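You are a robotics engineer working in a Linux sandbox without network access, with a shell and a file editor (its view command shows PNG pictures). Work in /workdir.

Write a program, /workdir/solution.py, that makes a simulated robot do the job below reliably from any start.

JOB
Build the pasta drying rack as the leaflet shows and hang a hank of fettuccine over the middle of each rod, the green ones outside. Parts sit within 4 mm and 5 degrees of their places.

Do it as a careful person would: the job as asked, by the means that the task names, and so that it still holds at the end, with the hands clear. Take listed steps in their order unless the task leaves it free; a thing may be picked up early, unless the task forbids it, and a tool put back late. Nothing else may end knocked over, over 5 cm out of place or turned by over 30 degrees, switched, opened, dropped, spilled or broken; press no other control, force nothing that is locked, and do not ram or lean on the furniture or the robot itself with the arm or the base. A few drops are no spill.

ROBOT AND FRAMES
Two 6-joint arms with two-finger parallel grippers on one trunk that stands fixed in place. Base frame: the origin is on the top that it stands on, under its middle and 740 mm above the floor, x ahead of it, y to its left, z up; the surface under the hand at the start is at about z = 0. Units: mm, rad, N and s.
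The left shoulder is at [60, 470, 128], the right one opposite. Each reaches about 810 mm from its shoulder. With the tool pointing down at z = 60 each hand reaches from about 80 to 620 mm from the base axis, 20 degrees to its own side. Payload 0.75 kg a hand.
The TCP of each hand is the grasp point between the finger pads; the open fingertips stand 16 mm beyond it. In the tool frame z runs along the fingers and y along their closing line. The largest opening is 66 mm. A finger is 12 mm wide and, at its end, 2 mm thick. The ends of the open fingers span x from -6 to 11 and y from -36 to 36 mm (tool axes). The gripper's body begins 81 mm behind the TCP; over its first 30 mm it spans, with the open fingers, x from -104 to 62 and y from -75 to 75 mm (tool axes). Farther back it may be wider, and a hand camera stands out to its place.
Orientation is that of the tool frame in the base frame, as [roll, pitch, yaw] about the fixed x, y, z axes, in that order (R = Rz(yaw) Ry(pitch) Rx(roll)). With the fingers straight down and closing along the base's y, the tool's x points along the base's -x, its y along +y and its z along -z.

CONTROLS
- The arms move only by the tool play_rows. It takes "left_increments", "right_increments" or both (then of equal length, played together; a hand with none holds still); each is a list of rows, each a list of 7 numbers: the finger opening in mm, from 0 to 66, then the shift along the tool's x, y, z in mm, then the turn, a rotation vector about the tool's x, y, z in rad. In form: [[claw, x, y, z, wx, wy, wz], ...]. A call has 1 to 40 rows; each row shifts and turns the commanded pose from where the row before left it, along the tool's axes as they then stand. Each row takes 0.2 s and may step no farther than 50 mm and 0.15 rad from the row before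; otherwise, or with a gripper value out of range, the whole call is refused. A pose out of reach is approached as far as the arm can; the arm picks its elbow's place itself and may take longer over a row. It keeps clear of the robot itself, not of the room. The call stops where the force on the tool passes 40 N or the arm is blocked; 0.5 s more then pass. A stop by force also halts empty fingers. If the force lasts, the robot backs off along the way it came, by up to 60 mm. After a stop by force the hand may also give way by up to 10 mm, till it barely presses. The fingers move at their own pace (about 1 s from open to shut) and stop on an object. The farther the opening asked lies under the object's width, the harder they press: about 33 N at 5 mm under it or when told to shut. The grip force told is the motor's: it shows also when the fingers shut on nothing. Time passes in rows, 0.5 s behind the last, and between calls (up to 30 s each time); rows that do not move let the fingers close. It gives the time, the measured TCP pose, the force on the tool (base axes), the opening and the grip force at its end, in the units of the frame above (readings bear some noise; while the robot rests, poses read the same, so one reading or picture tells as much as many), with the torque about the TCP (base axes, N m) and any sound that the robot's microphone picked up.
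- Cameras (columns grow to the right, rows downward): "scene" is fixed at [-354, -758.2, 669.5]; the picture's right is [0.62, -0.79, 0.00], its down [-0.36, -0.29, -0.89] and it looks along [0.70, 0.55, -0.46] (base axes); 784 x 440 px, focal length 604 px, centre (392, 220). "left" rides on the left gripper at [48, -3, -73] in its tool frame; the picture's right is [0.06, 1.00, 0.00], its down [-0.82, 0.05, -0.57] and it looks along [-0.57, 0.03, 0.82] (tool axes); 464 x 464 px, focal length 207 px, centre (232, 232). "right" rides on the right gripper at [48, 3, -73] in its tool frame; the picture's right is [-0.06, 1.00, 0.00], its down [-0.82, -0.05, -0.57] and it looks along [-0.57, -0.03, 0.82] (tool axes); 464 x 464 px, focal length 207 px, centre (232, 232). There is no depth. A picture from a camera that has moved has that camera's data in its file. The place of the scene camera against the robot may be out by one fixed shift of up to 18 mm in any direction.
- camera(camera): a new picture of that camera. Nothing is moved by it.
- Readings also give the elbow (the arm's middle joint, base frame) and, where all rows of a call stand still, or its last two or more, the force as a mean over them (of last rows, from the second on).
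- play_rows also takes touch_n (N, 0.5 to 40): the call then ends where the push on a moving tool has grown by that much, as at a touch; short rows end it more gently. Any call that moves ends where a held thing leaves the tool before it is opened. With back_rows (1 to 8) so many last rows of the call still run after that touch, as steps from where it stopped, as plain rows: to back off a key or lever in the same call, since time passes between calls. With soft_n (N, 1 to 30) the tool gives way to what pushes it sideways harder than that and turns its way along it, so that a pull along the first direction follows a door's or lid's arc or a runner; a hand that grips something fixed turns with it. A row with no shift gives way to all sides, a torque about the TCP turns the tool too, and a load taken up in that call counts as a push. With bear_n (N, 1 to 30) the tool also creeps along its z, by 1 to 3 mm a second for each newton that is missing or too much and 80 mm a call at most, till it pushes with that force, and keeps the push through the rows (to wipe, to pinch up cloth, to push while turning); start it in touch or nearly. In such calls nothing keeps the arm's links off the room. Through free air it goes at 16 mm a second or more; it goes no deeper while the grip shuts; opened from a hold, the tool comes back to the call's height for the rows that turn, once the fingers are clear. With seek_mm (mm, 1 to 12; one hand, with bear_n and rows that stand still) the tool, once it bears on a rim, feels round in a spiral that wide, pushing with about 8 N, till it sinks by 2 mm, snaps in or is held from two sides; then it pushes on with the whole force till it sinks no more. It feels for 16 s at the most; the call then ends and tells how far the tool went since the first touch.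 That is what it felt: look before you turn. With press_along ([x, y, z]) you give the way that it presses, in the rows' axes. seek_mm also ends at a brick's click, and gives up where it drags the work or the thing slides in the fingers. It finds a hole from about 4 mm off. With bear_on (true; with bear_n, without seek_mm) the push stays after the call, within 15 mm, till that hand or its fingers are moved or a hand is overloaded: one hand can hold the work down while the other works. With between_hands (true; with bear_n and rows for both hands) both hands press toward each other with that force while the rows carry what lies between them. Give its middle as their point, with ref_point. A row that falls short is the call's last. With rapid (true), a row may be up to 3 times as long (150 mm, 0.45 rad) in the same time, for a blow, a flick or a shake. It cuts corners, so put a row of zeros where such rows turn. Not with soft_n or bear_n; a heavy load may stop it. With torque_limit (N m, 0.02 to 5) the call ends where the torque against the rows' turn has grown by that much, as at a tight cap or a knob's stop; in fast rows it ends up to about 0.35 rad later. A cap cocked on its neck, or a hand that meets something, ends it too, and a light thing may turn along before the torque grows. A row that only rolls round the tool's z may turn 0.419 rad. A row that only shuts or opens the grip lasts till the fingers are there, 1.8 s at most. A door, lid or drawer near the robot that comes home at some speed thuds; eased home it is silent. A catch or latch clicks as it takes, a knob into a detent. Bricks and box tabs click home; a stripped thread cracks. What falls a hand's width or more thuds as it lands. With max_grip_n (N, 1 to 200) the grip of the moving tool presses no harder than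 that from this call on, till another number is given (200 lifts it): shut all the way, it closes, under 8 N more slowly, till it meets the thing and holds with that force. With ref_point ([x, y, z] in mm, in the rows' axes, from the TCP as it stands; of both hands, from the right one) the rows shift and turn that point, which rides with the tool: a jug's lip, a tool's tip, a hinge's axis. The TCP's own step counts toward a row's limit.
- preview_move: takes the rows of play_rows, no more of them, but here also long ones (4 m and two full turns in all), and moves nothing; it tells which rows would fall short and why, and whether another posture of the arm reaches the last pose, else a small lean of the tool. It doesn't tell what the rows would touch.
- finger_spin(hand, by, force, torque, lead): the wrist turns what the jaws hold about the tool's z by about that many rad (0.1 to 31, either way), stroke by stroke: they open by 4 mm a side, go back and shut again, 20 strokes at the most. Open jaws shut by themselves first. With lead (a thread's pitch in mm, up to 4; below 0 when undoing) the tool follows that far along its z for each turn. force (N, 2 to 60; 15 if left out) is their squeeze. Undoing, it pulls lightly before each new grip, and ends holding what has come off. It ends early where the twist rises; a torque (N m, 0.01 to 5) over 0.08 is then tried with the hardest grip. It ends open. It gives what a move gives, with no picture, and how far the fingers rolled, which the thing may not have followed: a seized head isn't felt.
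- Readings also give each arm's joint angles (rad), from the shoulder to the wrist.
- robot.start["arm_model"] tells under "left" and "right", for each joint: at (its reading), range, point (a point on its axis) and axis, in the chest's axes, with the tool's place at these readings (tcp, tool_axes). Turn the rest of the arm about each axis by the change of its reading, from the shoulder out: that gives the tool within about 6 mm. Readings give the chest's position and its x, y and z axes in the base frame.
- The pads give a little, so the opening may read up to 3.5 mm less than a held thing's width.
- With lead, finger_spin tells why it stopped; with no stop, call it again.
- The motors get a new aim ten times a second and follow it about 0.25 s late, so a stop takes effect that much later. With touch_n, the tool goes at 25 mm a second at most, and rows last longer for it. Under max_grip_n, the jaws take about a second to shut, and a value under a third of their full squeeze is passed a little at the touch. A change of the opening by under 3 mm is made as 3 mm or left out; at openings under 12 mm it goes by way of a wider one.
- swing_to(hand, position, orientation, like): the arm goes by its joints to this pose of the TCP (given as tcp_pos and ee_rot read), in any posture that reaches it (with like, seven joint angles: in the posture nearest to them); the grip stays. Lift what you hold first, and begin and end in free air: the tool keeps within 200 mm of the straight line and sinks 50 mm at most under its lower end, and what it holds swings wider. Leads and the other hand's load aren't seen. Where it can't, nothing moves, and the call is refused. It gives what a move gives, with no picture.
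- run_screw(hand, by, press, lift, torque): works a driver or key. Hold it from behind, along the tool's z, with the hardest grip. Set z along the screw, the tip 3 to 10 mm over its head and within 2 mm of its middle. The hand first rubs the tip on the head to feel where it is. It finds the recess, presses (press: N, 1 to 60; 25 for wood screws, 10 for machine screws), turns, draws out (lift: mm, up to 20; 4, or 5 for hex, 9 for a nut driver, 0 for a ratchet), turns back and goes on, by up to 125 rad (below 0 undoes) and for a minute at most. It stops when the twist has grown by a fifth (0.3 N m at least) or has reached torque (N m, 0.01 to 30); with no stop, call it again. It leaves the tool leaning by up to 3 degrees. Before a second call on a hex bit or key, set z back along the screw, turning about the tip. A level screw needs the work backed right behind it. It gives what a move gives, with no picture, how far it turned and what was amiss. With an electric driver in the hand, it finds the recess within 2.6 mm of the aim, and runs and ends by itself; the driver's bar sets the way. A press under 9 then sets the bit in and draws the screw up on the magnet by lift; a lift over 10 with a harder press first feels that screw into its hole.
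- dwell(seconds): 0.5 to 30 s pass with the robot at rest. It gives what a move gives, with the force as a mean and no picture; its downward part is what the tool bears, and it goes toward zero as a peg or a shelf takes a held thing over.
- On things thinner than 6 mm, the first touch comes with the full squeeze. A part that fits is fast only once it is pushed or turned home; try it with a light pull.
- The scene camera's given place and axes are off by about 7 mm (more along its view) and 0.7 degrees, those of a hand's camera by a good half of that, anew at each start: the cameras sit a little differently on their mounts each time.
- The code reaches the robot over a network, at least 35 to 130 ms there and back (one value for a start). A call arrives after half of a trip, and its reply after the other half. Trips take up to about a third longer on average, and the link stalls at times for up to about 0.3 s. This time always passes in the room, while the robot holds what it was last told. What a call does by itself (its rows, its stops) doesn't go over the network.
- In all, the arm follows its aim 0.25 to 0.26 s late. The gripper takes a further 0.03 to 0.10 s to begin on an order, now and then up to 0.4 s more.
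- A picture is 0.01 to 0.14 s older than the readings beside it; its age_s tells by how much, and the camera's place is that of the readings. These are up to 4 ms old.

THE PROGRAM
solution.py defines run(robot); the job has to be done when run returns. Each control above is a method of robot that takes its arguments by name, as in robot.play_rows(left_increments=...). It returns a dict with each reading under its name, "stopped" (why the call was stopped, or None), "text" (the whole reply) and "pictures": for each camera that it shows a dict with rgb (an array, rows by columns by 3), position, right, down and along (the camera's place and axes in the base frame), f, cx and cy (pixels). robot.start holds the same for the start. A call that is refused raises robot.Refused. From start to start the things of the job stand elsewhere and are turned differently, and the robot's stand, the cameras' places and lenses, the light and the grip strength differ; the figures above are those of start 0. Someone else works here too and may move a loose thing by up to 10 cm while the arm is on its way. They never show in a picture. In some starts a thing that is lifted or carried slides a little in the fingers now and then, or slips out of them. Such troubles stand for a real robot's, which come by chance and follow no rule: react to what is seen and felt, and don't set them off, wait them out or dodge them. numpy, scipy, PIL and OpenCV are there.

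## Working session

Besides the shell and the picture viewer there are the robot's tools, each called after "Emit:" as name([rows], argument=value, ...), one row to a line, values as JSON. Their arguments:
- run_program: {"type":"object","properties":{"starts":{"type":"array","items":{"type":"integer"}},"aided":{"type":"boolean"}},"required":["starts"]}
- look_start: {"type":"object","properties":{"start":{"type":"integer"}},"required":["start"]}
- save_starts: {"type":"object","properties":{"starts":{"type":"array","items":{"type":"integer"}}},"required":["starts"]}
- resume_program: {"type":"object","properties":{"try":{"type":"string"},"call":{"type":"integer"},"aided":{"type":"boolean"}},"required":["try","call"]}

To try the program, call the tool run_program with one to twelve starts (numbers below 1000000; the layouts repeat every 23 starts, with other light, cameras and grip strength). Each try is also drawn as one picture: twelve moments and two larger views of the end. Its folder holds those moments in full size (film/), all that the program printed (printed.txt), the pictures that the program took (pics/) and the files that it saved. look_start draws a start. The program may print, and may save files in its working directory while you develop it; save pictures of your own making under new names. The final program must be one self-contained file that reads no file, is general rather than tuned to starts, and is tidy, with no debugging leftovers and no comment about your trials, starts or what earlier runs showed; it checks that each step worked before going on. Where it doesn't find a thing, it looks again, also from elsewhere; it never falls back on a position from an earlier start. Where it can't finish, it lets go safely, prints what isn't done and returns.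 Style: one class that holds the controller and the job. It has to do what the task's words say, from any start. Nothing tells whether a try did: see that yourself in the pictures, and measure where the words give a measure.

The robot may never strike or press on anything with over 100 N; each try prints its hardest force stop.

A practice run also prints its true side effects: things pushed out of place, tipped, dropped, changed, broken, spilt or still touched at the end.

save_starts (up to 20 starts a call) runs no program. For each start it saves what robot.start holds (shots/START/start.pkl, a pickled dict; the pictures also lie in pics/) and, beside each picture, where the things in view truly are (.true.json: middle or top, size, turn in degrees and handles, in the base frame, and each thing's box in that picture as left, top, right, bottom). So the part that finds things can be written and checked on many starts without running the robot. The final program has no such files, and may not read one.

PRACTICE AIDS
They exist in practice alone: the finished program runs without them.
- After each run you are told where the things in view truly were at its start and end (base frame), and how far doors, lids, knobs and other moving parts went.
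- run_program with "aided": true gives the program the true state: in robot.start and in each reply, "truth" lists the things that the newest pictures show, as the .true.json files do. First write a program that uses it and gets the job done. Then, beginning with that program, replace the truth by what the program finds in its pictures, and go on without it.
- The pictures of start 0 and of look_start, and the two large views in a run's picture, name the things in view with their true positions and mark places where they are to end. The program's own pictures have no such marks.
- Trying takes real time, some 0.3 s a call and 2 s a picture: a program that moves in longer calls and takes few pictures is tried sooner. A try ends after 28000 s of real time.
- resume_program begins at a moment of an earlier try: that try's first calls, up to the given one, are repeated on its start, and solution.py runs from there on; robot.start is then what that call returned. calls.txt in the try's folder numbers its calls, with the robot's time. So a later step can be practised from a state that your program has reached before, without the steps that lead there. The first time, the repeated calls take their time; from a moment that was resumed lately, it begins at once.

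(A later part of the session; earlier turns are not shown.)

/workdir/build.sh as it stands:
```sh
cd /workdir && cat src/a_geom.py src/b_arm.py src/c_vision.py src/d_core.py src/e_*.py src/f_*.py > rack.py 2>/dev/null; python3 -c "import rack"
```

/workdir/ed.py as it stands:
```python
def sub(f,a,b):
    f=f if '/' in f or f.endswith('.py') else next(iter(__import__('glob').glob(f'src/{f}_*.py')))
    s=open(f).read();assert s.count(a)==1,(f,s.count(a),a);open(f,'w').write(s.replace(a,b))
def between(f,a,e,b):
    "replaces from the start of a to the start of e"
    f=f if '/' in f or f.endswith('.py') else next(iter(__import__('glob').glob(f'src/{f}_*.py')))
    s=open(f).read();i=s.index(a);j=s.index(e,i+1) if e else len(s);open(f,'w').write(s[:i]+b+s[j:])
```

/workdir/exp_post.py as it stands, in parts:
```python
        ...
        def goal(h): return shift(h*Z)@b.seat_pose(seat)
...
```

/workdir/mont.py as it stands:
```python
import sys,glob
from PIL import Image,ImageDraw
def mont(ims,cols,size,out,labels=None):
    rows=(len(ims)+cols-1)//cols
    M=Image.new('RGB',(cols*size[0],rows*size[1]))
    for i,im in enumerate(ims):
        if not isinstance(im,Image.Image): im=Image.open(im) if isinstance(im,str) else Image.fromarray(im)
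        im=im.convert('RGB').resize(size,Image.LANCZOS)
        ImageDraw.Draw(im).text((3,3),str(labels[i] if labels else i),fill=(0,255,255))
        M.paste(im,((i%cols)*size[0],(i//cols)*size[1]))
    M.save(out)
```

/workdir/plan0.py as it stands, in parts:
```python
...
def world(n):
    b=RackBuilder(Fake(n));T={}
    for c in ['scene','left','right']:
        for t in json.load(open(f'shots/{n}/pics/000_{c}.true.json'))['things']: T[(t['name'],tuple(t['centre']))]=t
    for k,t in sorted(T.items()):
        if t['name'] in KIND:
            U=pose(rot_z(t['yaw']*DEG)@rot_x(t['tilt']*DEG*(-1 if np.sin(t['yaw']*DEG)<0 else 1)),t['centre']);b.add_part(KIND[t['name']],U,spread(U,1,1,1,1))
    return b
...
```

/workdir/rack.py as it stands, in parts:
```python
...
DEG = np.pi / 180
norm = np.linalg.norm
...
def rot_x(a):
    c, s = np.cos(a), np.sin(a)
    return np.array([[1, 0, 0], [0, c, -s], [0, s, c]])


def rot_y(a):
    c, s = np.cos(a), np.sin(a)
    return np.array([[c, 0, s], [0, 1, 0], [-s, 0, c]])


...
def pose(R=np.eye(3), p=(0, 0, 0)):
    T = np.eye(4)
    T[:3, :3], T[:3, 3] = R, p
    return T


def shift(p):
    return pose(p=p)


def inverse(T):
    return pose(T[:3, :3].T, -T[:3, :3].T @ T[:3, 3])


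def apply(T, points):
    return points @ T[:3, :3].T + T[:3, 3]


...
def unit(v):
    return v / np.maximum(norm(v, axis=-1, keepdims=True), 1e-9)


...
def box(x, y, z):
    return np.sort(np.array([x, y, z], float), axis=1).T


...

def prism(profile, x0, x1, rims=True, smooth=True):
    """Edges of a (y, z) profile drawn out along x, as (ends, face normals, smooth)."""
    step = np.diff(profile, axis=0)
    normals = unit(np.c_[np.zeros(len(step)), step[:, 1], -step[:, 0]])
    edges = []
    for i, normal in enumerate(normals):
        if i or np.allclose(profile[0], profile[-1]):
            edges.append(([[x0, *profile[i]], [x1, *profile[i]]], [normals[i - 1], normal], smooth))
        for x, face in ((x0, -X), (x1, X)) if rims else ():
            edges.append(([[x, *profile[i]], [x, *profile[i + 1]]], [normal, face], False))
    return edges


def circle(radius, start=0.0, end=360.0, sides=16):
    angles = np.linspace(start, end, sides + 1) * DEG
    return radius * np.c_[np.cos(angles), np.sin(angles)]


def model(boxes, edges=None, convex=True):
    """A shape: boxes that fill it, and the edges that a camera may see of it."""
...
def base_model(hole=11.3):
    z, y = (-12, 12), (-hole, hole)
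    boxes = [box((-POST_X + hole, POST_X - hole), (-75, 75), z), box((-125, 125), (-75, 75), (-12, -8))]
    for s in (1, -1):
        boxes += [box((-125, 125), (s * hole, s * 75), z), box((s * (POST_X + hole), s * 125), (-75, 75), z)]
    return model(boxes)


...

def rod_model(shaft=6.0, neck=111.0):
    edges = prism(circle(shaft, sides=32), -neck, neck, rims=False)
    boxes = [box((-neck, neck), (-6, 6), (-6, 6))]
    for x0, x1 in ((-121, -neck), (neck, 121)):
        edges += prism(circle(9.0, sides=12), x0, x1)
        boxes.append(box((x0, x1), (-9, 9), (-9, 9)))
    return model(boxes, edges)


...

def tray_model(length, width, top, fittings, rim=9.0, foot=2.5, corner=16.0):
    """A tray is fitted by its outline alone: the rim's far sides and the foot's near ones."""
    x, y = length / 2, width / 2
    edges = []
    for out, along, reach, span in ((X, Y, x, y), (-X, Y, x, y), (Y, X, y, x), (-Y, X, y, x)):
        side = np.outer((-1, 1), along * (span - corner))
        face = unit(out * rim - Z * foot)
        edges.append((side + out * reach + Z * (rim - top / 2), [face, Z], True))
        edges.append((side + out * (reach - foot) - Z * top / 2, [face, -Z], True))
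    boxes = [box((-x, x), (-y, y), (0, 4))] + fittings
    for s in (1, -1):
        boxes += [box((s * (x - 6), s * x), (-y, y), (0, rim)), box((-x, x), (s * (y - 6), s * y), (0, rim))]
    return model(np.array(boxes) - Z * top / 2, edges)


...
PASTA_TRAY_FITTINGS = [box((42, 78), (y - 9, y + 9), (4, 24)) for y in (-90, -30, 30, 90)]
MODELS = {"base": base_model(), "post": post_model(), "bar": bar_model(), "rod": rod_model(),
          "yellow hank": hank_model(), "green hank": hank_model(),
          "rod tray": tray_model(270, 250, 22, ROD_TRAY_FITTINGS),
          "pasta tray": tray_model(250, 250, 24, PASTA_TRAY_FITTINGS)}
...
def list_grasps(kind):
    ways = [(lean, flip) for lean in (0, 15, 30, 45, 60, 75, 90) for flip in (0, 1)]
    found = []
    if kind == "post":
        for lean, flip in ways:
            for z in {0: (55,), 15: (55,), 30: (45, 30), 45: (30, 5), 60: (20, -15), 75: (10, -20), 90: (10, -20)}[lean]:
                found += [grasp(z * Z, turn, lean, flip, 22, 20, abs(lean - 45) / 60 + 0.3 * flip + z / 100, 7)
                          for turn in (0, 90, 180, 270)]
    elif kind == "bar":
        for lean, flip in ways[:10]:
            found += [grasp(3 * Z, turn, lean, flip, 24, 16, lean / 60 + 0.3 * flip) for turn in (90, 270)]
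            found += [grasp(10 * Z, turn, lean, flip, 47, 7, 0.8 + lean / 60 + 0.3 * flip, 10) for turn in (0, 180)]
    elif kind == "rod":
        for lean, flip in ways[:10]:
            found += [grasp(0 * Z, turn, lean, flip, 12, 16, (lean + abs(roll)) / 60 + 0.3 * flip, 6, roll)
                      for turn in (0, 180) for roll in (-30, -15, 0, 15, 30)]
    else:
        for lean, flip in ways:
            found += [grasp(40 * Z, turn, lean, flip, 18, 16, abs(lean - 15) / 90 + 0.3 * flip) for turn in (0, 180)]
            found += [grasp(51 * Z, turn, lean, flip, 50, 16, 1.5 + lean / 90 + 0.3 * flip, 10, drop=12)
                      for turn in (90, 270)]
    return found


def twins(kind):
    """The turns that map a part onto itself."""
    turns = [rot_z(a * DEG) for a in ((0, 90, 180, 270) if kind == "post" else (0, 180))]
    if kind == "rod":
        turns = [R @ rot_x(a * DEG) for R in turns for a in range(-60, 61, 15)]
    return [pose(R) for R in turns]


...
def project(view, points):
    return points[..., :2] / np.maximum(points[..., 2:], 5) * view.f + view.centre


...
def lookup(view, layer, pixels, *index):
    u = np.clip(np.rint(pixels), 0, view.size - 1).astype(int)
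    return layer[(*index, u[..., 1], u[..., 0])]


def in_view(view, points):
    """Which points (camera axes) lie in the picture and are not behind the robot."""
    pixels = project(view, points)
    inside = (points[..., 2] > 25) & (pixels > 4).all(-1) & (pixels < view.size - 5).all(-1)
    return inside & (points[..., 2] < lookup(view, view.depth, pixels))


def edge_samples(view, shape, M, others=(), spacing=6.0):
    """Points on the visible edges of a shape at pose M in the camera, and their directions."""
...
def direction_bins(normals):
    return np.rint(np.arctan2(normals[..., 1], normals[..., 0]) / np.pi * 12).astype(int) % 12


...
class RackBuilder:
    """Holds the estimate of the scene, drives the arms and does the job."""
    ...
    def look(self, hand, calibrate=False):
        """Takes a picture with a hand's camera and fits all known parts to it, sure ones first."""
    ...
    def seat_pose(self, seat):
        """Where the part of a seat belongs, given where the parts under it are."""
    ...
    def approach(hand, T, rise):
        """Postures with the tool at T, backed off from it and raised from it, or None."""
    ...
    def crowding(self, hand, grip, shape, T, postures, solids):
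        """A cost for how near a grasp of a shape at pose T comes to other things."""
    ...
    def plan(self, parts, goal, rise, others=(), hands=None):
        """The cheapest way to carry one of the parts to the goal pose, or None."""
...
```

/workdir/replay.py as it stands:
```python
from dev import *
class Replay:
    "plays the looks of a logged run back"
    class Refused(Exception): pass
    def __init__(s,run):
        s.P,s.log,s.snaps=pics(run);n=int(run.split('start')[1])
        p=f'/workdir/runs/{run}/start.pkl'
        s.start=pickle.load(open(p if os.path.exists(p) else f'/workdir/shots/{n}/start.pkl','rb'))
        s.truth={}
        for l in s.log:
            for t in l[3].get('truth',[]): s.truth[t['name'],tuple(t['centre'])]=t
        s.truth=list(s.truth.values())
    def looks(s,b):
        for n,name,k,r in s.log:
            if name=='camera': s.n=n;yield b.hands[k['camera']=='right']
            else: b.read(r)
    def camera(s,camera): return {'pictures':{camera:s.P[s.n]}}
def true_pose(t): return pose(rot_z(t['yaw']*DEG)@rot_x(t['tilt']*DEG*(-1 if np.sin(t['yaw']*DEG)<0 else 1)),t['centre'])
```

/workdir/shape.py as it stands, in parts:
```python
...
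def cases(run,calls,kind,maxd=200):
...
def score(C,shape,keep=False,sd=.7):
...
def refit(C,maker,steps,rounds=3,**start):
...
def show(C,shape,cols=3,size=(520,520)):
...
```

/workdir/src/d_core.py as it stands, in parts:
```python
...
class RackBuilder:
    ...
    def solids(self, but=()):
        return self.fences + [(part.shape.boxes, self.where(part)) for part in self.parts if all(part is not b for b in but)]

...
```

View /workdir/v/m.png

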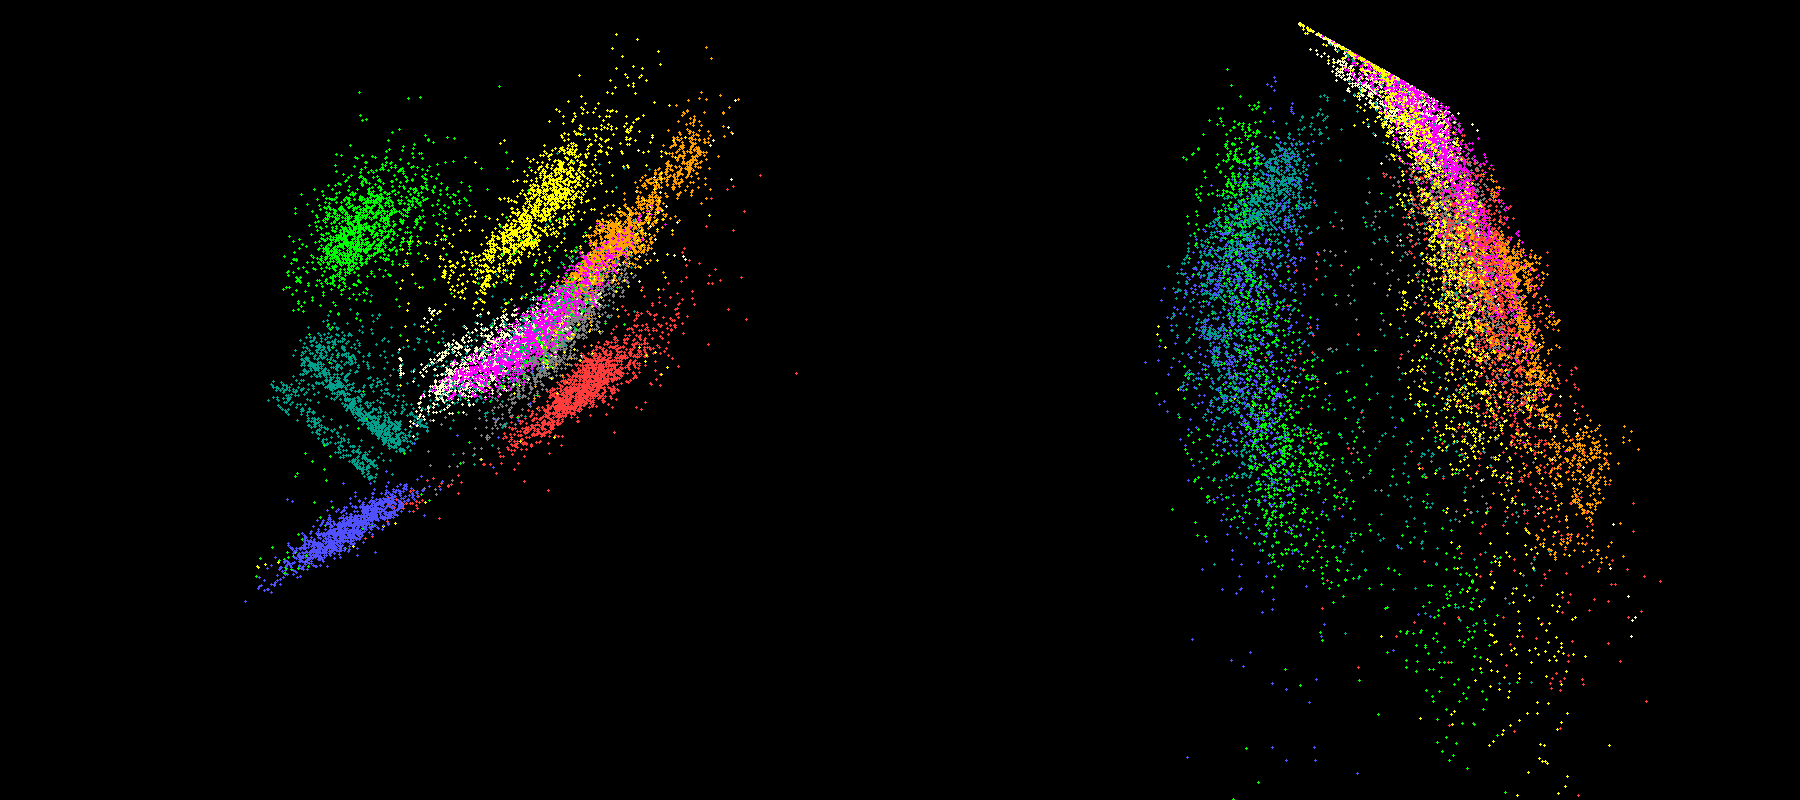

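```bash
cd /workdir && cat > t.py <<'E'
from shape import *
def hank2(bend=10.5, foot=15.0, half=25.0, wall=2.5, low=-55.0, knee=-35., kw=10.5,top=55.):
    def profile(inset):
        arch = circle(bend - inset, 4, 176, 6) + [0, top - bend]
        return np.vstack([[foot - inset, low],[kw-inset,knee], arch,[inset-kw,knee], [inset - foot, low]])
    lining = [(ends, [faces[1]] * 2, False) for ends, faces, smooth in prism(profile(wall), -half, half) if not smooth]
    boxes = [box((-25, 25), (-w, w), z) for w, z in ((9.5, (25, 55)), (12, (-15, 25)), (15, (-55, -15)))]
    return model(boxes, prism(profile(0), -half, half) + lining)
C=cases('021_start0',[255,257,261,279,281,285,303,305,310,328,330,334],'hank',175)
print(score(C,MODELS['green hank']))
m=refit(C,hank2,dict(bend=1,foot=1,wall=.6,low=3,knee=15,kw=1,half=.5),2)
show(C[:12],m,4,(450,450))
E
time python3 t.py
```

```text
0.6729616411142586
16 0.5653581707060862
0.713 {'bend': 9.5, 'foot': 12.0, 'half': 25.0, 'wall': 1.9, 'low': -55.0, 'knee': 10.0, 'kw': 9.5, 'top': 55.0}
0.744 {'bend': 9.5, 'foot': 12.5, 'half': 25.5, 'wall': 1.6, 'low': -52.0, 'knee': 10.0, 'kw': 9.5, 'top': 55.0}
real	0m9.069s
user	0m9.057s
sys	0m0.224s
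```

View /workdir/v/m.png

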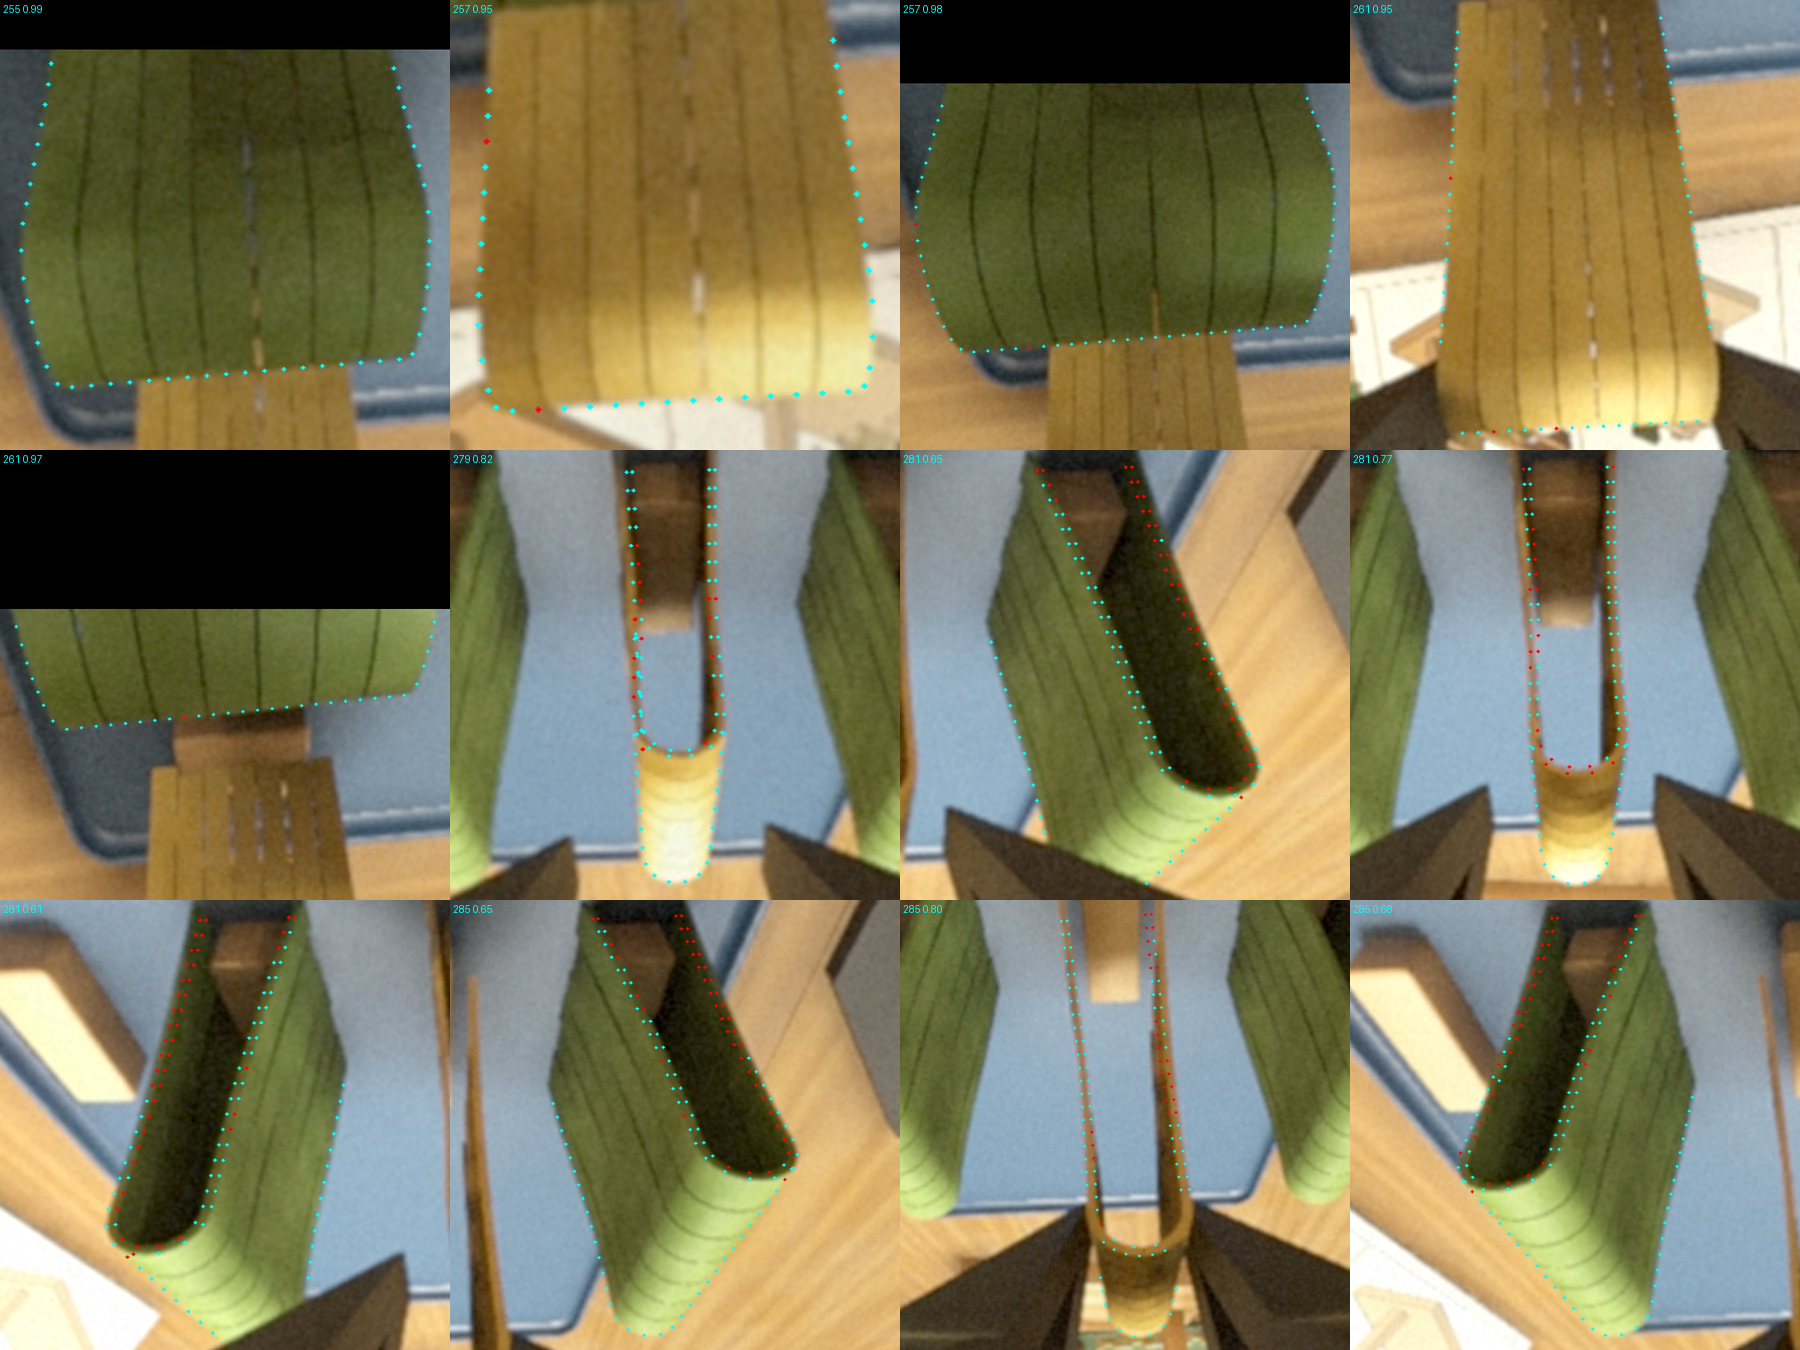

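```bash
cd /workdir && cat > t.py <<'E'
from shape import *
def hank2(bend=9.3, foot=12.5, half=25.0, low=-52.0, knee=10., kw=9.3,top=55.):
    arch = circle(bend, 4, 176, 6) + [0, top - bend]
    boxes = [box((-25, 25), (-w, w), z) for w, z in ((9.5, (25, 55)), (12, (-15, 25)), (15, (-55, -15)))]
    return model(boxes, prism(np.vstack([[foot, low],[kw,knee], arch,[-kw,knee], [- foot, low]]), -half, half))
C=cases('021_start0',range(0),'hank',190)
print(score(C,MODELS['green hank']))
m=refit(C,hank2,dict(bend=.6,foot=1,low=3,knee=15,kw=.6,half=.4),2)
C=cases('021_start0',[],'rod',150)
C=[c for c in C if c.M is not None]
ims=[]
for c in C:
    for s in (1,-1):
        p=apply(c.M,np.array([116.*s,0,0]))
        if in_view(c.v,p) and p[2]<135 and norm(p)<170:
            u=project(c.v,p);r=22*c.v.f/p[2];from PIL import Image
            z=5;im=cv2.resize(c.rgb,None,fx=z,fy=z,interpolation=cv2.INTER_CUBIC)
            pts,al,e=edge_samples(c.v,MODELS['rod'],c.M,c.others,3.)
            for w in (project(c.v,apply(c.M,pts))+.5)*z: cv2.circle(im,tuple(w.astype(int).tolist()),1,(0,255,255),-1)
            ims.append((p[2],Image.fromarray(im).crop((*((u-r)*z),*((u+r)*z)))))
ims=[i for _,i in sorted(ims,key=lambda a:a[0])][::2][:12];mont(ims,4,(400,400),'v/m.png')
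E
time python3 t.py
```

```text
0.6670034898940677
46 0.7721491745786849
0.794 {'bend': 9.3, 'foot': 13.5, 'half': 24.6, 'low': -52.0, 'knee': 25.0, 'kw': 9.3, 'top': 55.0}
0.813 {'bend': 9.0, 'foot': 13.0, 'half': 24.6, 'low': -49.0, 'knee': 17.5, 'kw': 9.6, 'top': 55.0}
real	0m23.549s
user	0m22.410s
sys	0m1.315s
```

View /workdir/v/m.png

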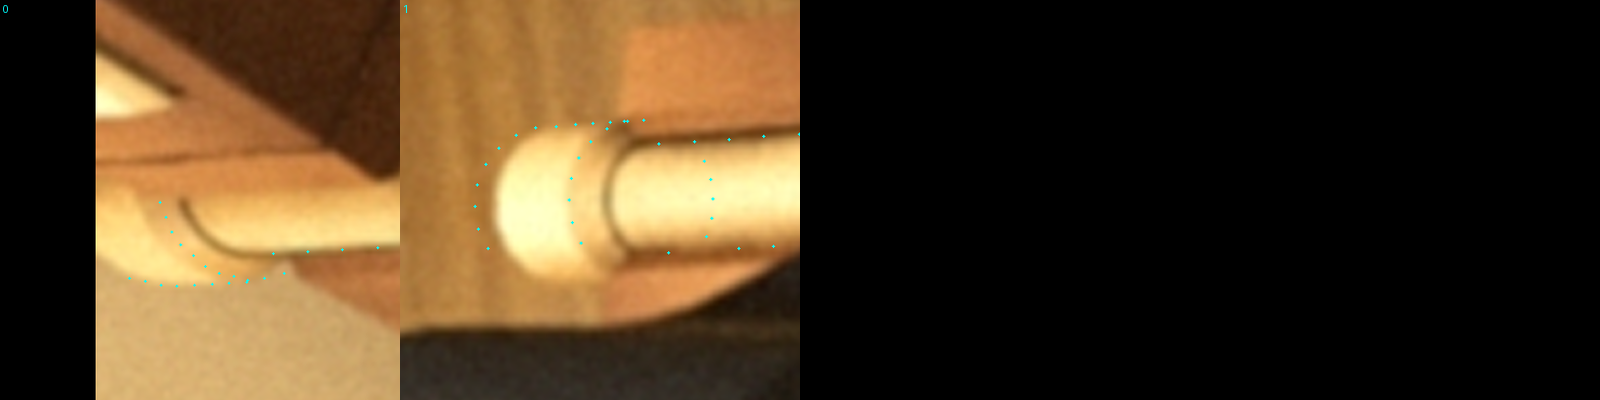

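```bash
cd /workdir && python3 - <<'E'
from ed import *
sub('a','def prism(profile, x0, x1, rims=True, smooth=True):','def prism(profile, x0, x1, caps=(-X, X), smooth=True):')
sub('a','for x, face in ((x0, -X), (x1, X)) if rims else ():','for x, face in zip((x0, x1), caps):')
between('a','def rod_model','def tray_model','''def rod_model(shaft=6.0, neck=111.0, knob=9.0, end=119.0):
    edges = prism(circle(shaft, sides=32), -neck, neck, caps=())
    boxes = [box((-neck, neck), (-6, 6), (-6, 6))]
    for s in (1, -1):
        edges += prism(circle(knob, sides=12), s * neck, s * end, caps=(0 * X, s * X))
        boxes.append(box((s * neck, s * 121), (-9, 9), (-9, 9)))
    return model(boxes, edges)


def hank_model(bend=9.1, half=24.7):
    leg = np.array([(13.0, -49), (9.6, 17)])
    profile = np.vstack([leg, circle(bend, 4, 176, 6) + [0, 55 - bend], leg[::-1] * [-1, 1]])
    boxes = [box((-25, 25), (-w, w), z) for w, z in ((10, (10, 55)), (12, (-25, 10)), (14, (-55, -25)))]
    return model(boxes, prism(profile, -half, half))


''')
sub('b','flip, 18, 16, abs(lean - 15)','flip, 22, 14, abs(lean - 15)')
E
sh build.sh; cat > t.py <<'E'
from shape import *
C=cases('021_start0',[],'rod',230);C=[c for c in C if c.M is not None and any(in_view(c.v,apply(c.M,np.array([116.*s,0,0]))) for s in (1,-1))]
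C=[c for c in C if score([c],MODELS['rod'])>.3][::3]
m=refit(C,rod_model,dict(shaft=.3,neck=1,knob=.5,end=1),2)
E
time python3 t.py
```

```text
25 0.796018670234665
0.797 {'shaft': 6.0, 'neck': 111.0, 'knob': 9.0, 'end': 119.0}
0.801 {'shaft': 6.0, 'neck': 110.5, 'knob': 9.0, 'end': 118.5}
real	0m17.517s
user	0m16.428s
sys	0m1.210s
```

```bash
cd /workdir && sed -i 's/knob=9.0, end=119.0/knob=9.0, end=118.8/' src/a_geom.py && sh build.sh && (python3 plan0.py 1 9 17 > /tmp/a.txt & python3 plan0.py 19 8 4 > /tmp/b.txt; wait; cat /tmp/a.txt /tmp/b.txt)
```

```text
1 [291.  -3.] 173 l 0.1 w22 l45/45 | l 0.6 w22 l30/30 | r 2.2 w24 l30/30f | NONE | l 0.6 w12 l0/45 | l 0.5 w12 l0/30 | l 0.5 w12 l0/15 | l 2.5 w12 l2/15 | r 5.1 w50 l30/30 | r 5.0 w50 l30/30 | r 6.5 w50 l45/45 | r 1.9 w22 l15/15 9s
9 [371. -29.] 156 l 0.1 w22 l45/45 | l 0.1 w22 l45/45 | r 2.5 w24 l30/30f | NONE | l 0.7 w12 l0/60 | l 0.7 w12 l0/60 | l 0.6 w12 l0/45 | l 0.6 w12 l0/45 | r 5.9 w50 l30/30 | r 5.0 w50 l30/30 | r 6.7 w50 l45/45 | r 3.0 w22 l30/30 9s
17 [350. -48.] 125 l 0.5 w22 l45/45 | l 0.2 w22 l45/45 | r 1.6 w24 l15/15 | NONE | l 1.2 w12 l15/61 | l 1.3 w12 l15/61 | l 1.7 w12 l30/30 | l 2.3 w12 l30/30 | r 5.0 w50 l30/30 | r 1.3 w22 l30/30 | r 6.4 w50 l45/45f | r 1.8 w22 l15/15 7s
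19 [370. -98.] -98 l 0.1 w22 l45/45 | NONE | r 1.4 w47 l30/30 | r 1.1 w47 l15/15 | l 1.5 w12 l15/61 | l 1.9 w12 l15/47 | l 1.6 w12 l30/41f | l 1.5 w12 l30/33f | r 0.4 w22 l30/30 | r 0.4 w22 l30/30 | r 1.1 w22 l15/15 | r 2.0 w22 l30/30 9s
8 [ 301. -181.] 169 r 0.1 w22 l45/45 | l 0.5 w22 l45/45 | r 1.1 w47 l15/15 | r 1.0 w24 l0/0 | l 0.7 w12 l0/60 | r 2.9 w12 l30/33 | l 0.6 w12 l0/45 | NONE | r 0.7 w22 l15/15 | r 0.5 w22 l15/15 | r 1.9 w22 l15/15 | r 1.2 w22 l15/15 7s
4 [253. -48.] 75 l 0.1 w22 l45/45 | l 0.1 w22 l45/45 | r 1.1 w47 l15/15 | r 1.9 w47 l30/30 | l 1.1 w12 l15/33 | l 1.4 w12 l30/33f | l 1.0 w12 l15/21 | l 1.2 w12 l15/15 | r 0.3 w22 l15/15 | NONE | NONE | r 1.3 w22 l15/15 9s
```

```bash
cd /workdir && cat > t.py <<'E'
from plan0 import *
def name(g):
    T=g.tool;return 'w%d az%.0f l%.0f %s'%(g.width,np.degrees(np.arctan2(T[1,2],T[0,2])),np.degrees(np.arccos(-T[2,2])),np.round(T[:3,0],1))
def diag(b,free,goal,rise):
    kind=free[0].kind
    for h in b.hands:
        res={'pick':[], 'place':[]};ik={'pick':0,'place':0}
        for g in GRASPS[kind]:
            for what,T,hh,but in [('pick',p.pose,LIFT,[p]) for p in free]+[('place',shift(g.drop*Z)@goal@t,rise-g.drop,free) for t in twins(kind)[:1]]:
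                P=b.approach(h,T@g.tool,hh)
                if P:
                    ik[what]+=1;c=b.crowding(h,g,free[0].shape,T,P,b.solids(but=but))
                    U=T@g.tool
                    if np.isfinite(c): res[what].append('w%d az%.0f l%.0f c%.1f'%(g.width,np.degrees(np.arctan2(U[1,2],U[0,2])),np.degrees(np.arccos(-U[2,2])),c+2*max(map(strain,P))))
        print('  ',h.name,ik,{k:sorted(set(v))[:9] for k,v in res.items()})
for n in map(int,sys.argv[1:]):
    b=world(n);base=next(p for p in b.parts if p.kind=='base')
    ground=Record(part=base)
    S=lambda kind,at,*sup:Record(kind=kind,at=at,supports=sup,part=None)
    posts=[S('post',x,ground) for x in (-95,95)];bars=[S('bar',0,p) for p in posts];rods=[S('rod',y,*bars) for y in NOTCH_Y]
    for step in [posts,bars,rods,[S('yellow hank',0,r) for r in rods[1:3]],[S('green hank',0,r) for r in rods[::3]]]:
        while any(s.part is None for s in step):
            todo=[s for s in step if s.part is None];kind=todo[0].kind;rise=FITS[kind].rise
            free=[p for p in b.parts if p.kind==kind and p.seat is None]
            plans=[b.plan(free,b.seat_pose(s),rise) for s in todo]
            tight=[b.plan(free,b.seat_pose(s),rise,[(MODELS[kind].boxes,b.seat_pose(o)) for o in todo if o is not s]) for s in todo] if len(todo)>1 else plans
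            i=np.argmax([(c.cost if c else 99)-(p.cost if p else 50) for p,c in zip(plans,tight)]);s,o=todo[i],plans[i]
            if o is None: print(n,kind,b.seat_pose(s)[:3,3],[p.pose[:3,3] for p in free]);diag(b,free,b.seat_pose(s),rise)
            s.part=o.part if o else free[0];s.part.seat=s;s.part.pose=b.seat_pose(s)
E
(python3 t.py 1 9 17 > /tmp/a.txt & python3 t.py 19 8 4 > /tmp/b.txt; wait; cat /tmp/a.txt /tmp/b.txt)
```

```text
1 bar [196.71   8.58 183.  ] [array([ 325., -288.,   17.])]
   left {'pick': 0, 'place': 16} {'pick': [], 'place': ['w24 az-97 l0 c3.2', 'w24 az-97 l0 c3.8', 'w24 az-97 l15 c1.0', 'w24 az-97 l15 c1.3', 'w24 az-97 l30 c0.6', 'w24 az-97 l30 c0.7', 'w24 az-97 l45 c0.7', 'w24 az-97 l45 c0.8', 'w24 az-97 l60 c0.9']}
   right {'pick': 36, 'place': 4} {'pick': ['w47 az-88 l0 c0.0', 'w47 az-88 l15 c0.0', 'w47 az-88 l30 c0.0', 'w47 az92 l0 c0.0', 'w47 az92 l15 c0.7'], 'place': ['w24 az83 l15 c1.9', 'w24 az83 l30 c1.4', 'w24 az83 l45 c1.8', 'w24 az83 l45 c2.1']}
9 bar [284.21   9.64 183.  ] [array([ 369., -186.,   13.])]
   left {'pick': 4, 'place': 10} {'pick': [], 'place': ['w24 az-114 l15 c0.8', 'w24 az-114 l15 c0.9', 'w24 az-114 l30 c0.6', 'w24 az-114 l30 c0.7', 'w24 az-114 l45 c0.5', 'w24 az-114 l45 c0.7', 'w24 az-114 l60 c0.4', 'w47 az-24 l15 c0.2']}
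   right {'pick': 34, 'place': 3} {'pick': ['w24 az-175 l0 c3.2', 'w24 az5 l0 c3.2', 'w24 az5 l15 c3.2', 'w24 az5 l30 c3.8', 'w47 az95 l15 c0.0', 'w47 az95 l15 c0.1', 'w47 az95 l30 c0.0', 'w47 az95 l30 c0.7'], 'place': ['w24 az66 l15 c0.5', 'w24 az66 l30 c0.6', 'w24 az66 l45 c1.5']}
17 bar [295.51  29.82 183.  ] [array([ 322., -310.,   17.])]
   left {'pick': 0, 'place': 20} {'pick': [], 'place': ['w24 az-145 l0 c2.7', 'w24 az-145 l15 c2.0', 'w24 az-145 l15 c2.1', 'w24 az-145 l30 c1.5', 'w24 az-145 l30 c1.7', 'w24 az-145 l45 c1.3', 'w24 az-145 l45 c1.5', 'w24 az-145 l60 c1.3', 'w24 az35 l0 c2.7']}
   right {'pick': 36, 'place': 10} {'pick': ['w47 az-91 l0 c0.0', 'w47 az-91 l0 c0.4', 'w47 az-91 l15 c0.0', 'w47 az89 l0 c0.0', 'w47 az89 l0 c0.4', 'w47 az89 l15 c0.9'], 'place': ['w24 az35 l15 c1.9', 'w24 az35 l15 c2.0', 'w24 az35 l30 c2.0', 'w24 az35 l30 c2.1', 'w47 az125 l30 c0.9']}
19 post [ 356.78 -192.08  101.  ] [array([417., 215., 101.])]
   left {'pick': 58, 'place': 12} {'pick': ['w22 az-0 l45 c0.1', 'w22 az-0 l45 c0.2', 'w22 az-0 l75 c0.0', 'w22 az-0 l75 c0.2', 'w22 az-90 l0 c0.2', 'w22 az-90 l15 c0.0', 'w22 az-90 l30 c0.0', 'w22 az-90 l45 c0.0', 'w22 az-90 l60 c0.0'], 'place': []}
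   right {'pick': 0, 'place': 48} {'pick': [], 'place': ['w22 az-8 l0 c0.1', 'w22 az-8 l15 c0.0', 'w22 az-8 l30 c0.0', 'w22 az-8 l45 c0.0', 'w22 az-98 l0 c0.1', 'w22 az-98 l15 c1.0', 'w22 az172 l0 c0.1', 'w22 az172 l15 c0.8', 'w22 az172 l30 c1.6']}
8 rod [ 285.74 -259.53  189.7 ] [array([359., 145.,  22.])]
   left {'pick': 68, 'place': 0} {'pick': ['w12 az-0 l15 c1.6', 'w12 az-0 l15 c2.0', 'w12 az-0 l30 c3.2', 'w12 az-105 l47 c2.0', 'w12 az-105 l47 c2.1', 'w12 az-114 l33 c1.9', 'w12 az-114 l33 c2.2', 'w12 az-134 l21 c1.9', 'w12 az-134 l21 c2.1'], 'place': []}
   right {'pick': 17, 'place': 50} {'pick': [], 'place': ['w12 az100 l47 c0.0', 'w12 az107 l33 c0.0', 'w12 az107 l33 c1.1', 'w12 az109 l90 c1.1', 'w12 az110 l77 c0.6', 'w12 az110 l77 c0.7', 'w12 az113 l64 c0.4', 'w12 az118 l52 c0.4', 'w12 az124 l90 c2.0']}
4 yellow hank [224.02 -40.24 142.7 ] [array([ 495., -415.,   38.])]
   left {'pick': 0, 'place': 10} {'pick': [], 'place': ['w22 az-105 l30 c0.3', 'w22 az-105 l30 c0.4', 'w22 az-105 l45 c2.1', 'w22 az-105 l45 c2.6']}
   right {'pick': 5, 'place': 3} {'pick': ['w50 az-0 l10 c0.0', 'w50 az-0 l25 c0.4', 'w50 az-180 l5 c0.1'], 'place': ['w22 az75 l15 c0.3', 'w22 az75 l30 c0.3', 'w22 az75 l45 c3.7']}
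4 green hank [175.73 -27.29 142.7 ] [array([ 235., -395.,   59.]), array([ 355., -395.,   59.])]
   left {'pick': 0, 'place': 12} {'pick': [], 'place': ['w22 az-105 l15 c5.0', 'w22 az-105 l15 c5.4', 'w22 az-105 l30 c1.8', 'w22 az-105 l30 c1.9', 'w22 az-105 l45 c2.2', 'w22 az-105 l45 c2.7']}
   right {'pick': 77, 'place': 4} {'pick': ['w22 az-90 l0 c0.0', 'w22 az-90 l15 c0.0', 'w22 az-90 l30 c0.1', 'w22 az-90 l30 c0.2', 'w22 az-90 l45 c0.4', 'w22 az-90 l45 c0.5', 'w22 az-90 l45 c0.7', 'w22 az-90 l60 c3.5', 'w22 az90 l0 c0.0'], 'place': []}
```

```bash
cd /workdir && python3 - <<'E'
from ed import *
sub('a','''MODELS = {"base": base_model(),''','''MODELS = {"leaflet": model([box((-210, 210), (-0.5, 0.5), (-148.5, 148.5))]), "base": base_model(),''')
E
cat > src/c_xsearch.py <<'E'


# ---------------------------------------------------------------- searching

# Each colour as a line in the plane of (log red/green, log green/blue), along which light moves it.
TINTS = {"wood": [(0.07, 0.36), (0.33, 0.53), (0.55, 1.0)], "red": [(0.24, 0.17), (0.56, 0.55)],
         "yellow": [(0.02, 0.45), (0.18, 0.68), (0.42, 1.15)], "leaf": [(-0.15, 0.65), (0.02, 0.92)],
         "green": [(-0.2, 0.45), (-0.04, 0.15)], "blue": [(-0.3, -0.27), (-0.03, -0.04)],
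         "white": [(0.02, 0.04), (0.12, 0.22)]}


def outline(tint, half, rests, flips=(np.eye(3),), middle=0.0):
    """What the search knows of a thing: its colour, the cuboid round it, the (turn, height) in
    which it can rest, and the turns that map the cuboid, but not the thing, onto itself."""
    half = np.array(half, float)
    points, along, faces = [], [], []
    for a, b, c in ((0, 1, 2), (1, 2, 0), (2, 0, 1)):
        count = int(np.clip(half[a] / 12, 1, 7))
        for t in (np.arange(count) + 0.5) / count * 2 - 1:
            for u, v in ((1, 1), (1, -1), (-1, 1), (-1, -1)):
                axis = np.eye(3)
                points.append((t * axis[a] + u * axis[b] + v * axis[c]) * half)
                along.append(axis[a])
                faces.append([u * axis[b], v * axis[c]])
    inner = np.stack(np.meshgrid(*[np.linspace(-0.8, 0.8, int(np.clip(h / 20, 2, 5))) * h if h > 20 else [0]
                                   for h in half]), -1).reshape(-1, 3)
    return Record(tint=tint, half=half, rests=rests, flips=flips, points=np.array(points) + middle * Z,
                  along=np.array(along), faces=np.array(faces), inner=inner + middle * Z)


LEVEL = np.eye(3)
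HANK_RESTS = [(LEVEL, 55), (rot_x(np.pi / 2), 12), (rot_y(np.pi / 2), 25)]
OUTLINES = {
    "base": outline("pale", (125, 75, 12), [(LEVEL, 12)]),
    "rod tray": outline("green", (134, 124, 4.5), [(LEVEL, 11)], middle=-6.5),
    "pasta tray": outline("blue", (124, 124, 4.5), [(LEVEL, 12)], middle=-7.5),
    "leaflet": outline("white", (210, 0.5, 148.5), [(rot_x(-27 * DEG), 133)]),
    "post": outline("wood", (11, 11, 95), [(LEVEL, 97), (rot_x(np.pi / 2), 11)], (LEVEL, rot_x(np.pi))),
    "bar": outline("red", (12, 98, 13), [(LEVEL, 13)], [rot_y(a * np.pi / 2) for a in range(4)]),
    "rod": outline("pale", (121, 5, 5), [(LEVEL, 9)]),
    "yellow hank": outline("yellow", (25, 10, 53), HANK_RESTS, (LEVEL, rot_x(np.pi))),
    "green hank": outline("leaf", (25, 10, 53), HANK_RESTS, (LEVEL, rot_x(np.pi)))}


def tint_map(view, tint):
    """How well each pixel has the tint; "pale" is wood that is brighter than the table."""
    grid = np.stack(np.meshgrid(*[np.arange(-0.6, 1.6, 0.02)] * 2, indexing="ij"), -1)
    near = {name: np.exp(-norm(grid[:, :, None] - np.vstack([np.linspace(a, b, 12) for a, b in zip(line, line[1:])]),
                               axis=-1).min(-1) / 0.025) for name, line in TINTS.items()}
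    table = near["wood" if tint == "pale" else tint] / (sum(near.values()) + np.exp(-8))
    level = np.log(cv2.GaussianBlur(view.image, (0, 0), 0.8) + 8)
    cell = np.clip(np.rint((0.6 - np.diff(level, axis=2)) / 0.02), 0, len(grid) - 1).astype(int)
    found = table[cell[..., 0], cell[..., 1]] * (view.depth > 0)
    if tint in ("pale", "white"):
        light = level[..., 1]
        found *= np.clip((light - np.median(light[view.depth > 0]) - 0.05) / 0.2, 0, 1)
    return found.astype(np.float32)


def clues(view, kind, unexplained):
    """The maps by which the search scores a view: the tint, its slopes and the edges."""
    tint = tint_map(view, OUTLINES[kind].tint) * unexplained
    edges = view.maps[0] * unexplained
    scales = []
    for blur in (4.0, 1.5):
        soft = cv2.GaussianBlur(tint, (0, 0), blur)
        slopes = np.array([cv2.Sobel(soft, -1, *order, scale=2.5 * blur / 8) for order in ((1, 0), (0, 1))])
        scales.append(Record(slopes=slopes, edges=np.array([cv2.GaussianBlur(m, (0, 0), blur * 0.8) * blur for m in edges])))
    return Record(view=view, tint=cv2.GaussianBlur(tint, (0, 0), 1.5), scales=scales, back=inverse(view.camera))


def tint_score(kind, sights, poses):
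    """How much of a thing's inside has its tint, for each of many poses."""
    total, count = 0, 0.35 * len(OUTLINES[kind].inner)
    for sight in sights:
        M = (sight.back @ poses).astype(np.float32)
        points = OUTLINES[kind].inner.astype(np.float32) @ M[:, :3, :3].transpose(0, 2, 1) + M[:, None, :3, 3]
        seen = in_view(sight.view, points)
        total = total + (seen * lookup(sight.view, sight.tint, project(sight.view, points))).sum(1)
        count = count + seen.sum(1)
    return total / count


def outline_score(kind, sights, poses, scale):
    """How well a thing's outline lies on edges that have its tint inside, for each of many poses."""
    form = OUTLINES[kind]
    total, count = 0, 0.25 * len(form.points)
    for sight in sights:
        view, maps, M = sight.view, sight.scales[scale], sight.back @ poses
        R, p = M[:, :3, :3].transpose(0, 2, 1), M[:, None, :3, 3]
        eye = -(p @ M[:, :3, :3])[:, 0]
        facing = np.einsum("nfi,ki->knf", form.faces, eye) > np.einsum("nfi,ni->nf", form.faces, form.points)
        k, n = np.nonzero(facing[..., 0] != facing[..., 1])
        points, along = (form.points @ R + p)[k, n], (form.along @ R)[k, n]
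        seen = in_view(view, points)
        k, points, along = k[seen], points[seen], along[seen]
        pixels = project(view, points)
        normals = unit(project(view, points + along) - pixels)[:, ::-1] * [-1, 1]
        normals *= np.sign((normals * (project(view, p[k, 0]) - pixels)).sum(1))[:, None]
        inward = (lookup(view, maps.slopes, pixels, slice(None)).T * normals).sum(1)
        total = total + np.bincount(k, lookup(view, maps.edges, pixels, direction_bins(normals)) + inward, len(M))
        count = count + np.bincount(k, minlength=len(M))
    return total / count + 0.6 * tint_score(kind, sights, poses)


def motions(twists):
    T = np.tile(np.eye(4), (len(twists), 1, 1))
    T[:, :3, :3], T[:, :3, 3] = Rotation.from_rotvec(twists[:, 3:]).as_matrix(), twists[:, :3]
    return T


def resting_poses(kind, middle, reach, untidy, random, count=60000):
    """Random poses within `reach` of a place; untidy ones may lie aslant on other things."""
    rests = OUTLINES[kind].rests
    rest = random.integers(len(rests), size=count)
    slant = random.random(count) ** 2 * untidy
    tilt = random.normal(size=(count, 3)) * [1, 1, 0] * (0.03 + slant * 20 / OUTLINES[kind].half.max())[:, None]
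    height = np.array([h for _, h in rests])[rest] + 40 * slant * random.random(count) + 3 * random.normal(size=count)
    at = np.c_[middle[:2] + random.uniform(-1, 1, (count, 2)) * reach, height]
    yaw = np.outer(random.uniform(-np.pi, np.pi, count), Z)
    return motions(np.c_[at, tilt]) @ motions(np.c_[0 * at, yaw]) @ np.array([pose(R) for R, _ in rests])[rest]


def search(kind, sights, poses, random):
    """Climbs from the most promising of the poses; gives the best few that differ, with their scores."""
    def best(scores, count):
        return np.argsort(-scores)[:count]

    half = OUTLINES[kind].half
    steps = np.r_[3 + 0.06 * half, np.minimum(6 / np.maximum(np.roll(half, 1), np.roll(half, 2)), 0.25)]
    poses = poses[best(tint_score(kind, sights, poses) + 0.2 * random.random(len(poses)), 10000)]
    scores = outline_score(kind, sights, poses, 0)
    for stage in range(14):
        poses = poses[best(scores, int(300 * 0.7 ** stage) + 25)]
        twists = random.normal(size=(len(poses), 16, 6)) * steps * 0.85 ** stage * (random.random((len(poses), 16, 6)) < 0.6)
        twists[:, 0] = 0
        tries = poses[:, None] @ motions(twists.reshape(-1, 6)).reshape(-1, 16, 4, 4)
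        scores = outline_score(kind, sights, tries.reshape(-1, 4, 4), int(stage > 6)).reshape(-1, 16)
        poses, scores = tries[np.arange(len(tries)), scores.argmax(1)], scores.max(1)
    found = []
    for i in best(scores, len(scores)):
        if all(norm(T[:3, 3] - poses[i, :3, 3]) > 8 or abs(T[:3, half.argmax()] @ poses[i, :3, half.argmax()]) < 0.98
               for T, _ in found):
            found.append((poses[i], scores[i]))
    return found[:4]
E
cat > build.sh <<'E'
cd /workdir && cat src/*.py > rack.py; python3 -c "import rack"
E
sh build.sh; cat > t.py <<'E'
from replay import *
from mont import mont
ims=[]
for n in (4,9,7):
    r=Replay(f'022_start{n}');b=RackBuilder(r)
    for h in r.looks(b):
        if r.n not in (4,6,8,12): continue
        v=b.look(h,True);im=np.zeros((464,464,3))
        for t,c in dict(pale=(255,255,160),red=(255,0,0),yellow=(255,200,0),leaf=(0,255,0),green=(0,120,100),blue=(0,0,255),white=(255,255,255),wood=(40,25,10)).items(): im+=tint_map(v,t)[...,None]*c
        ims.append(np.clip(im,0,255).astype(np.uint8))
mont(ims,4,(400,400),'v/m.png')
E
python3 t.py
```

```text
(no output)
```

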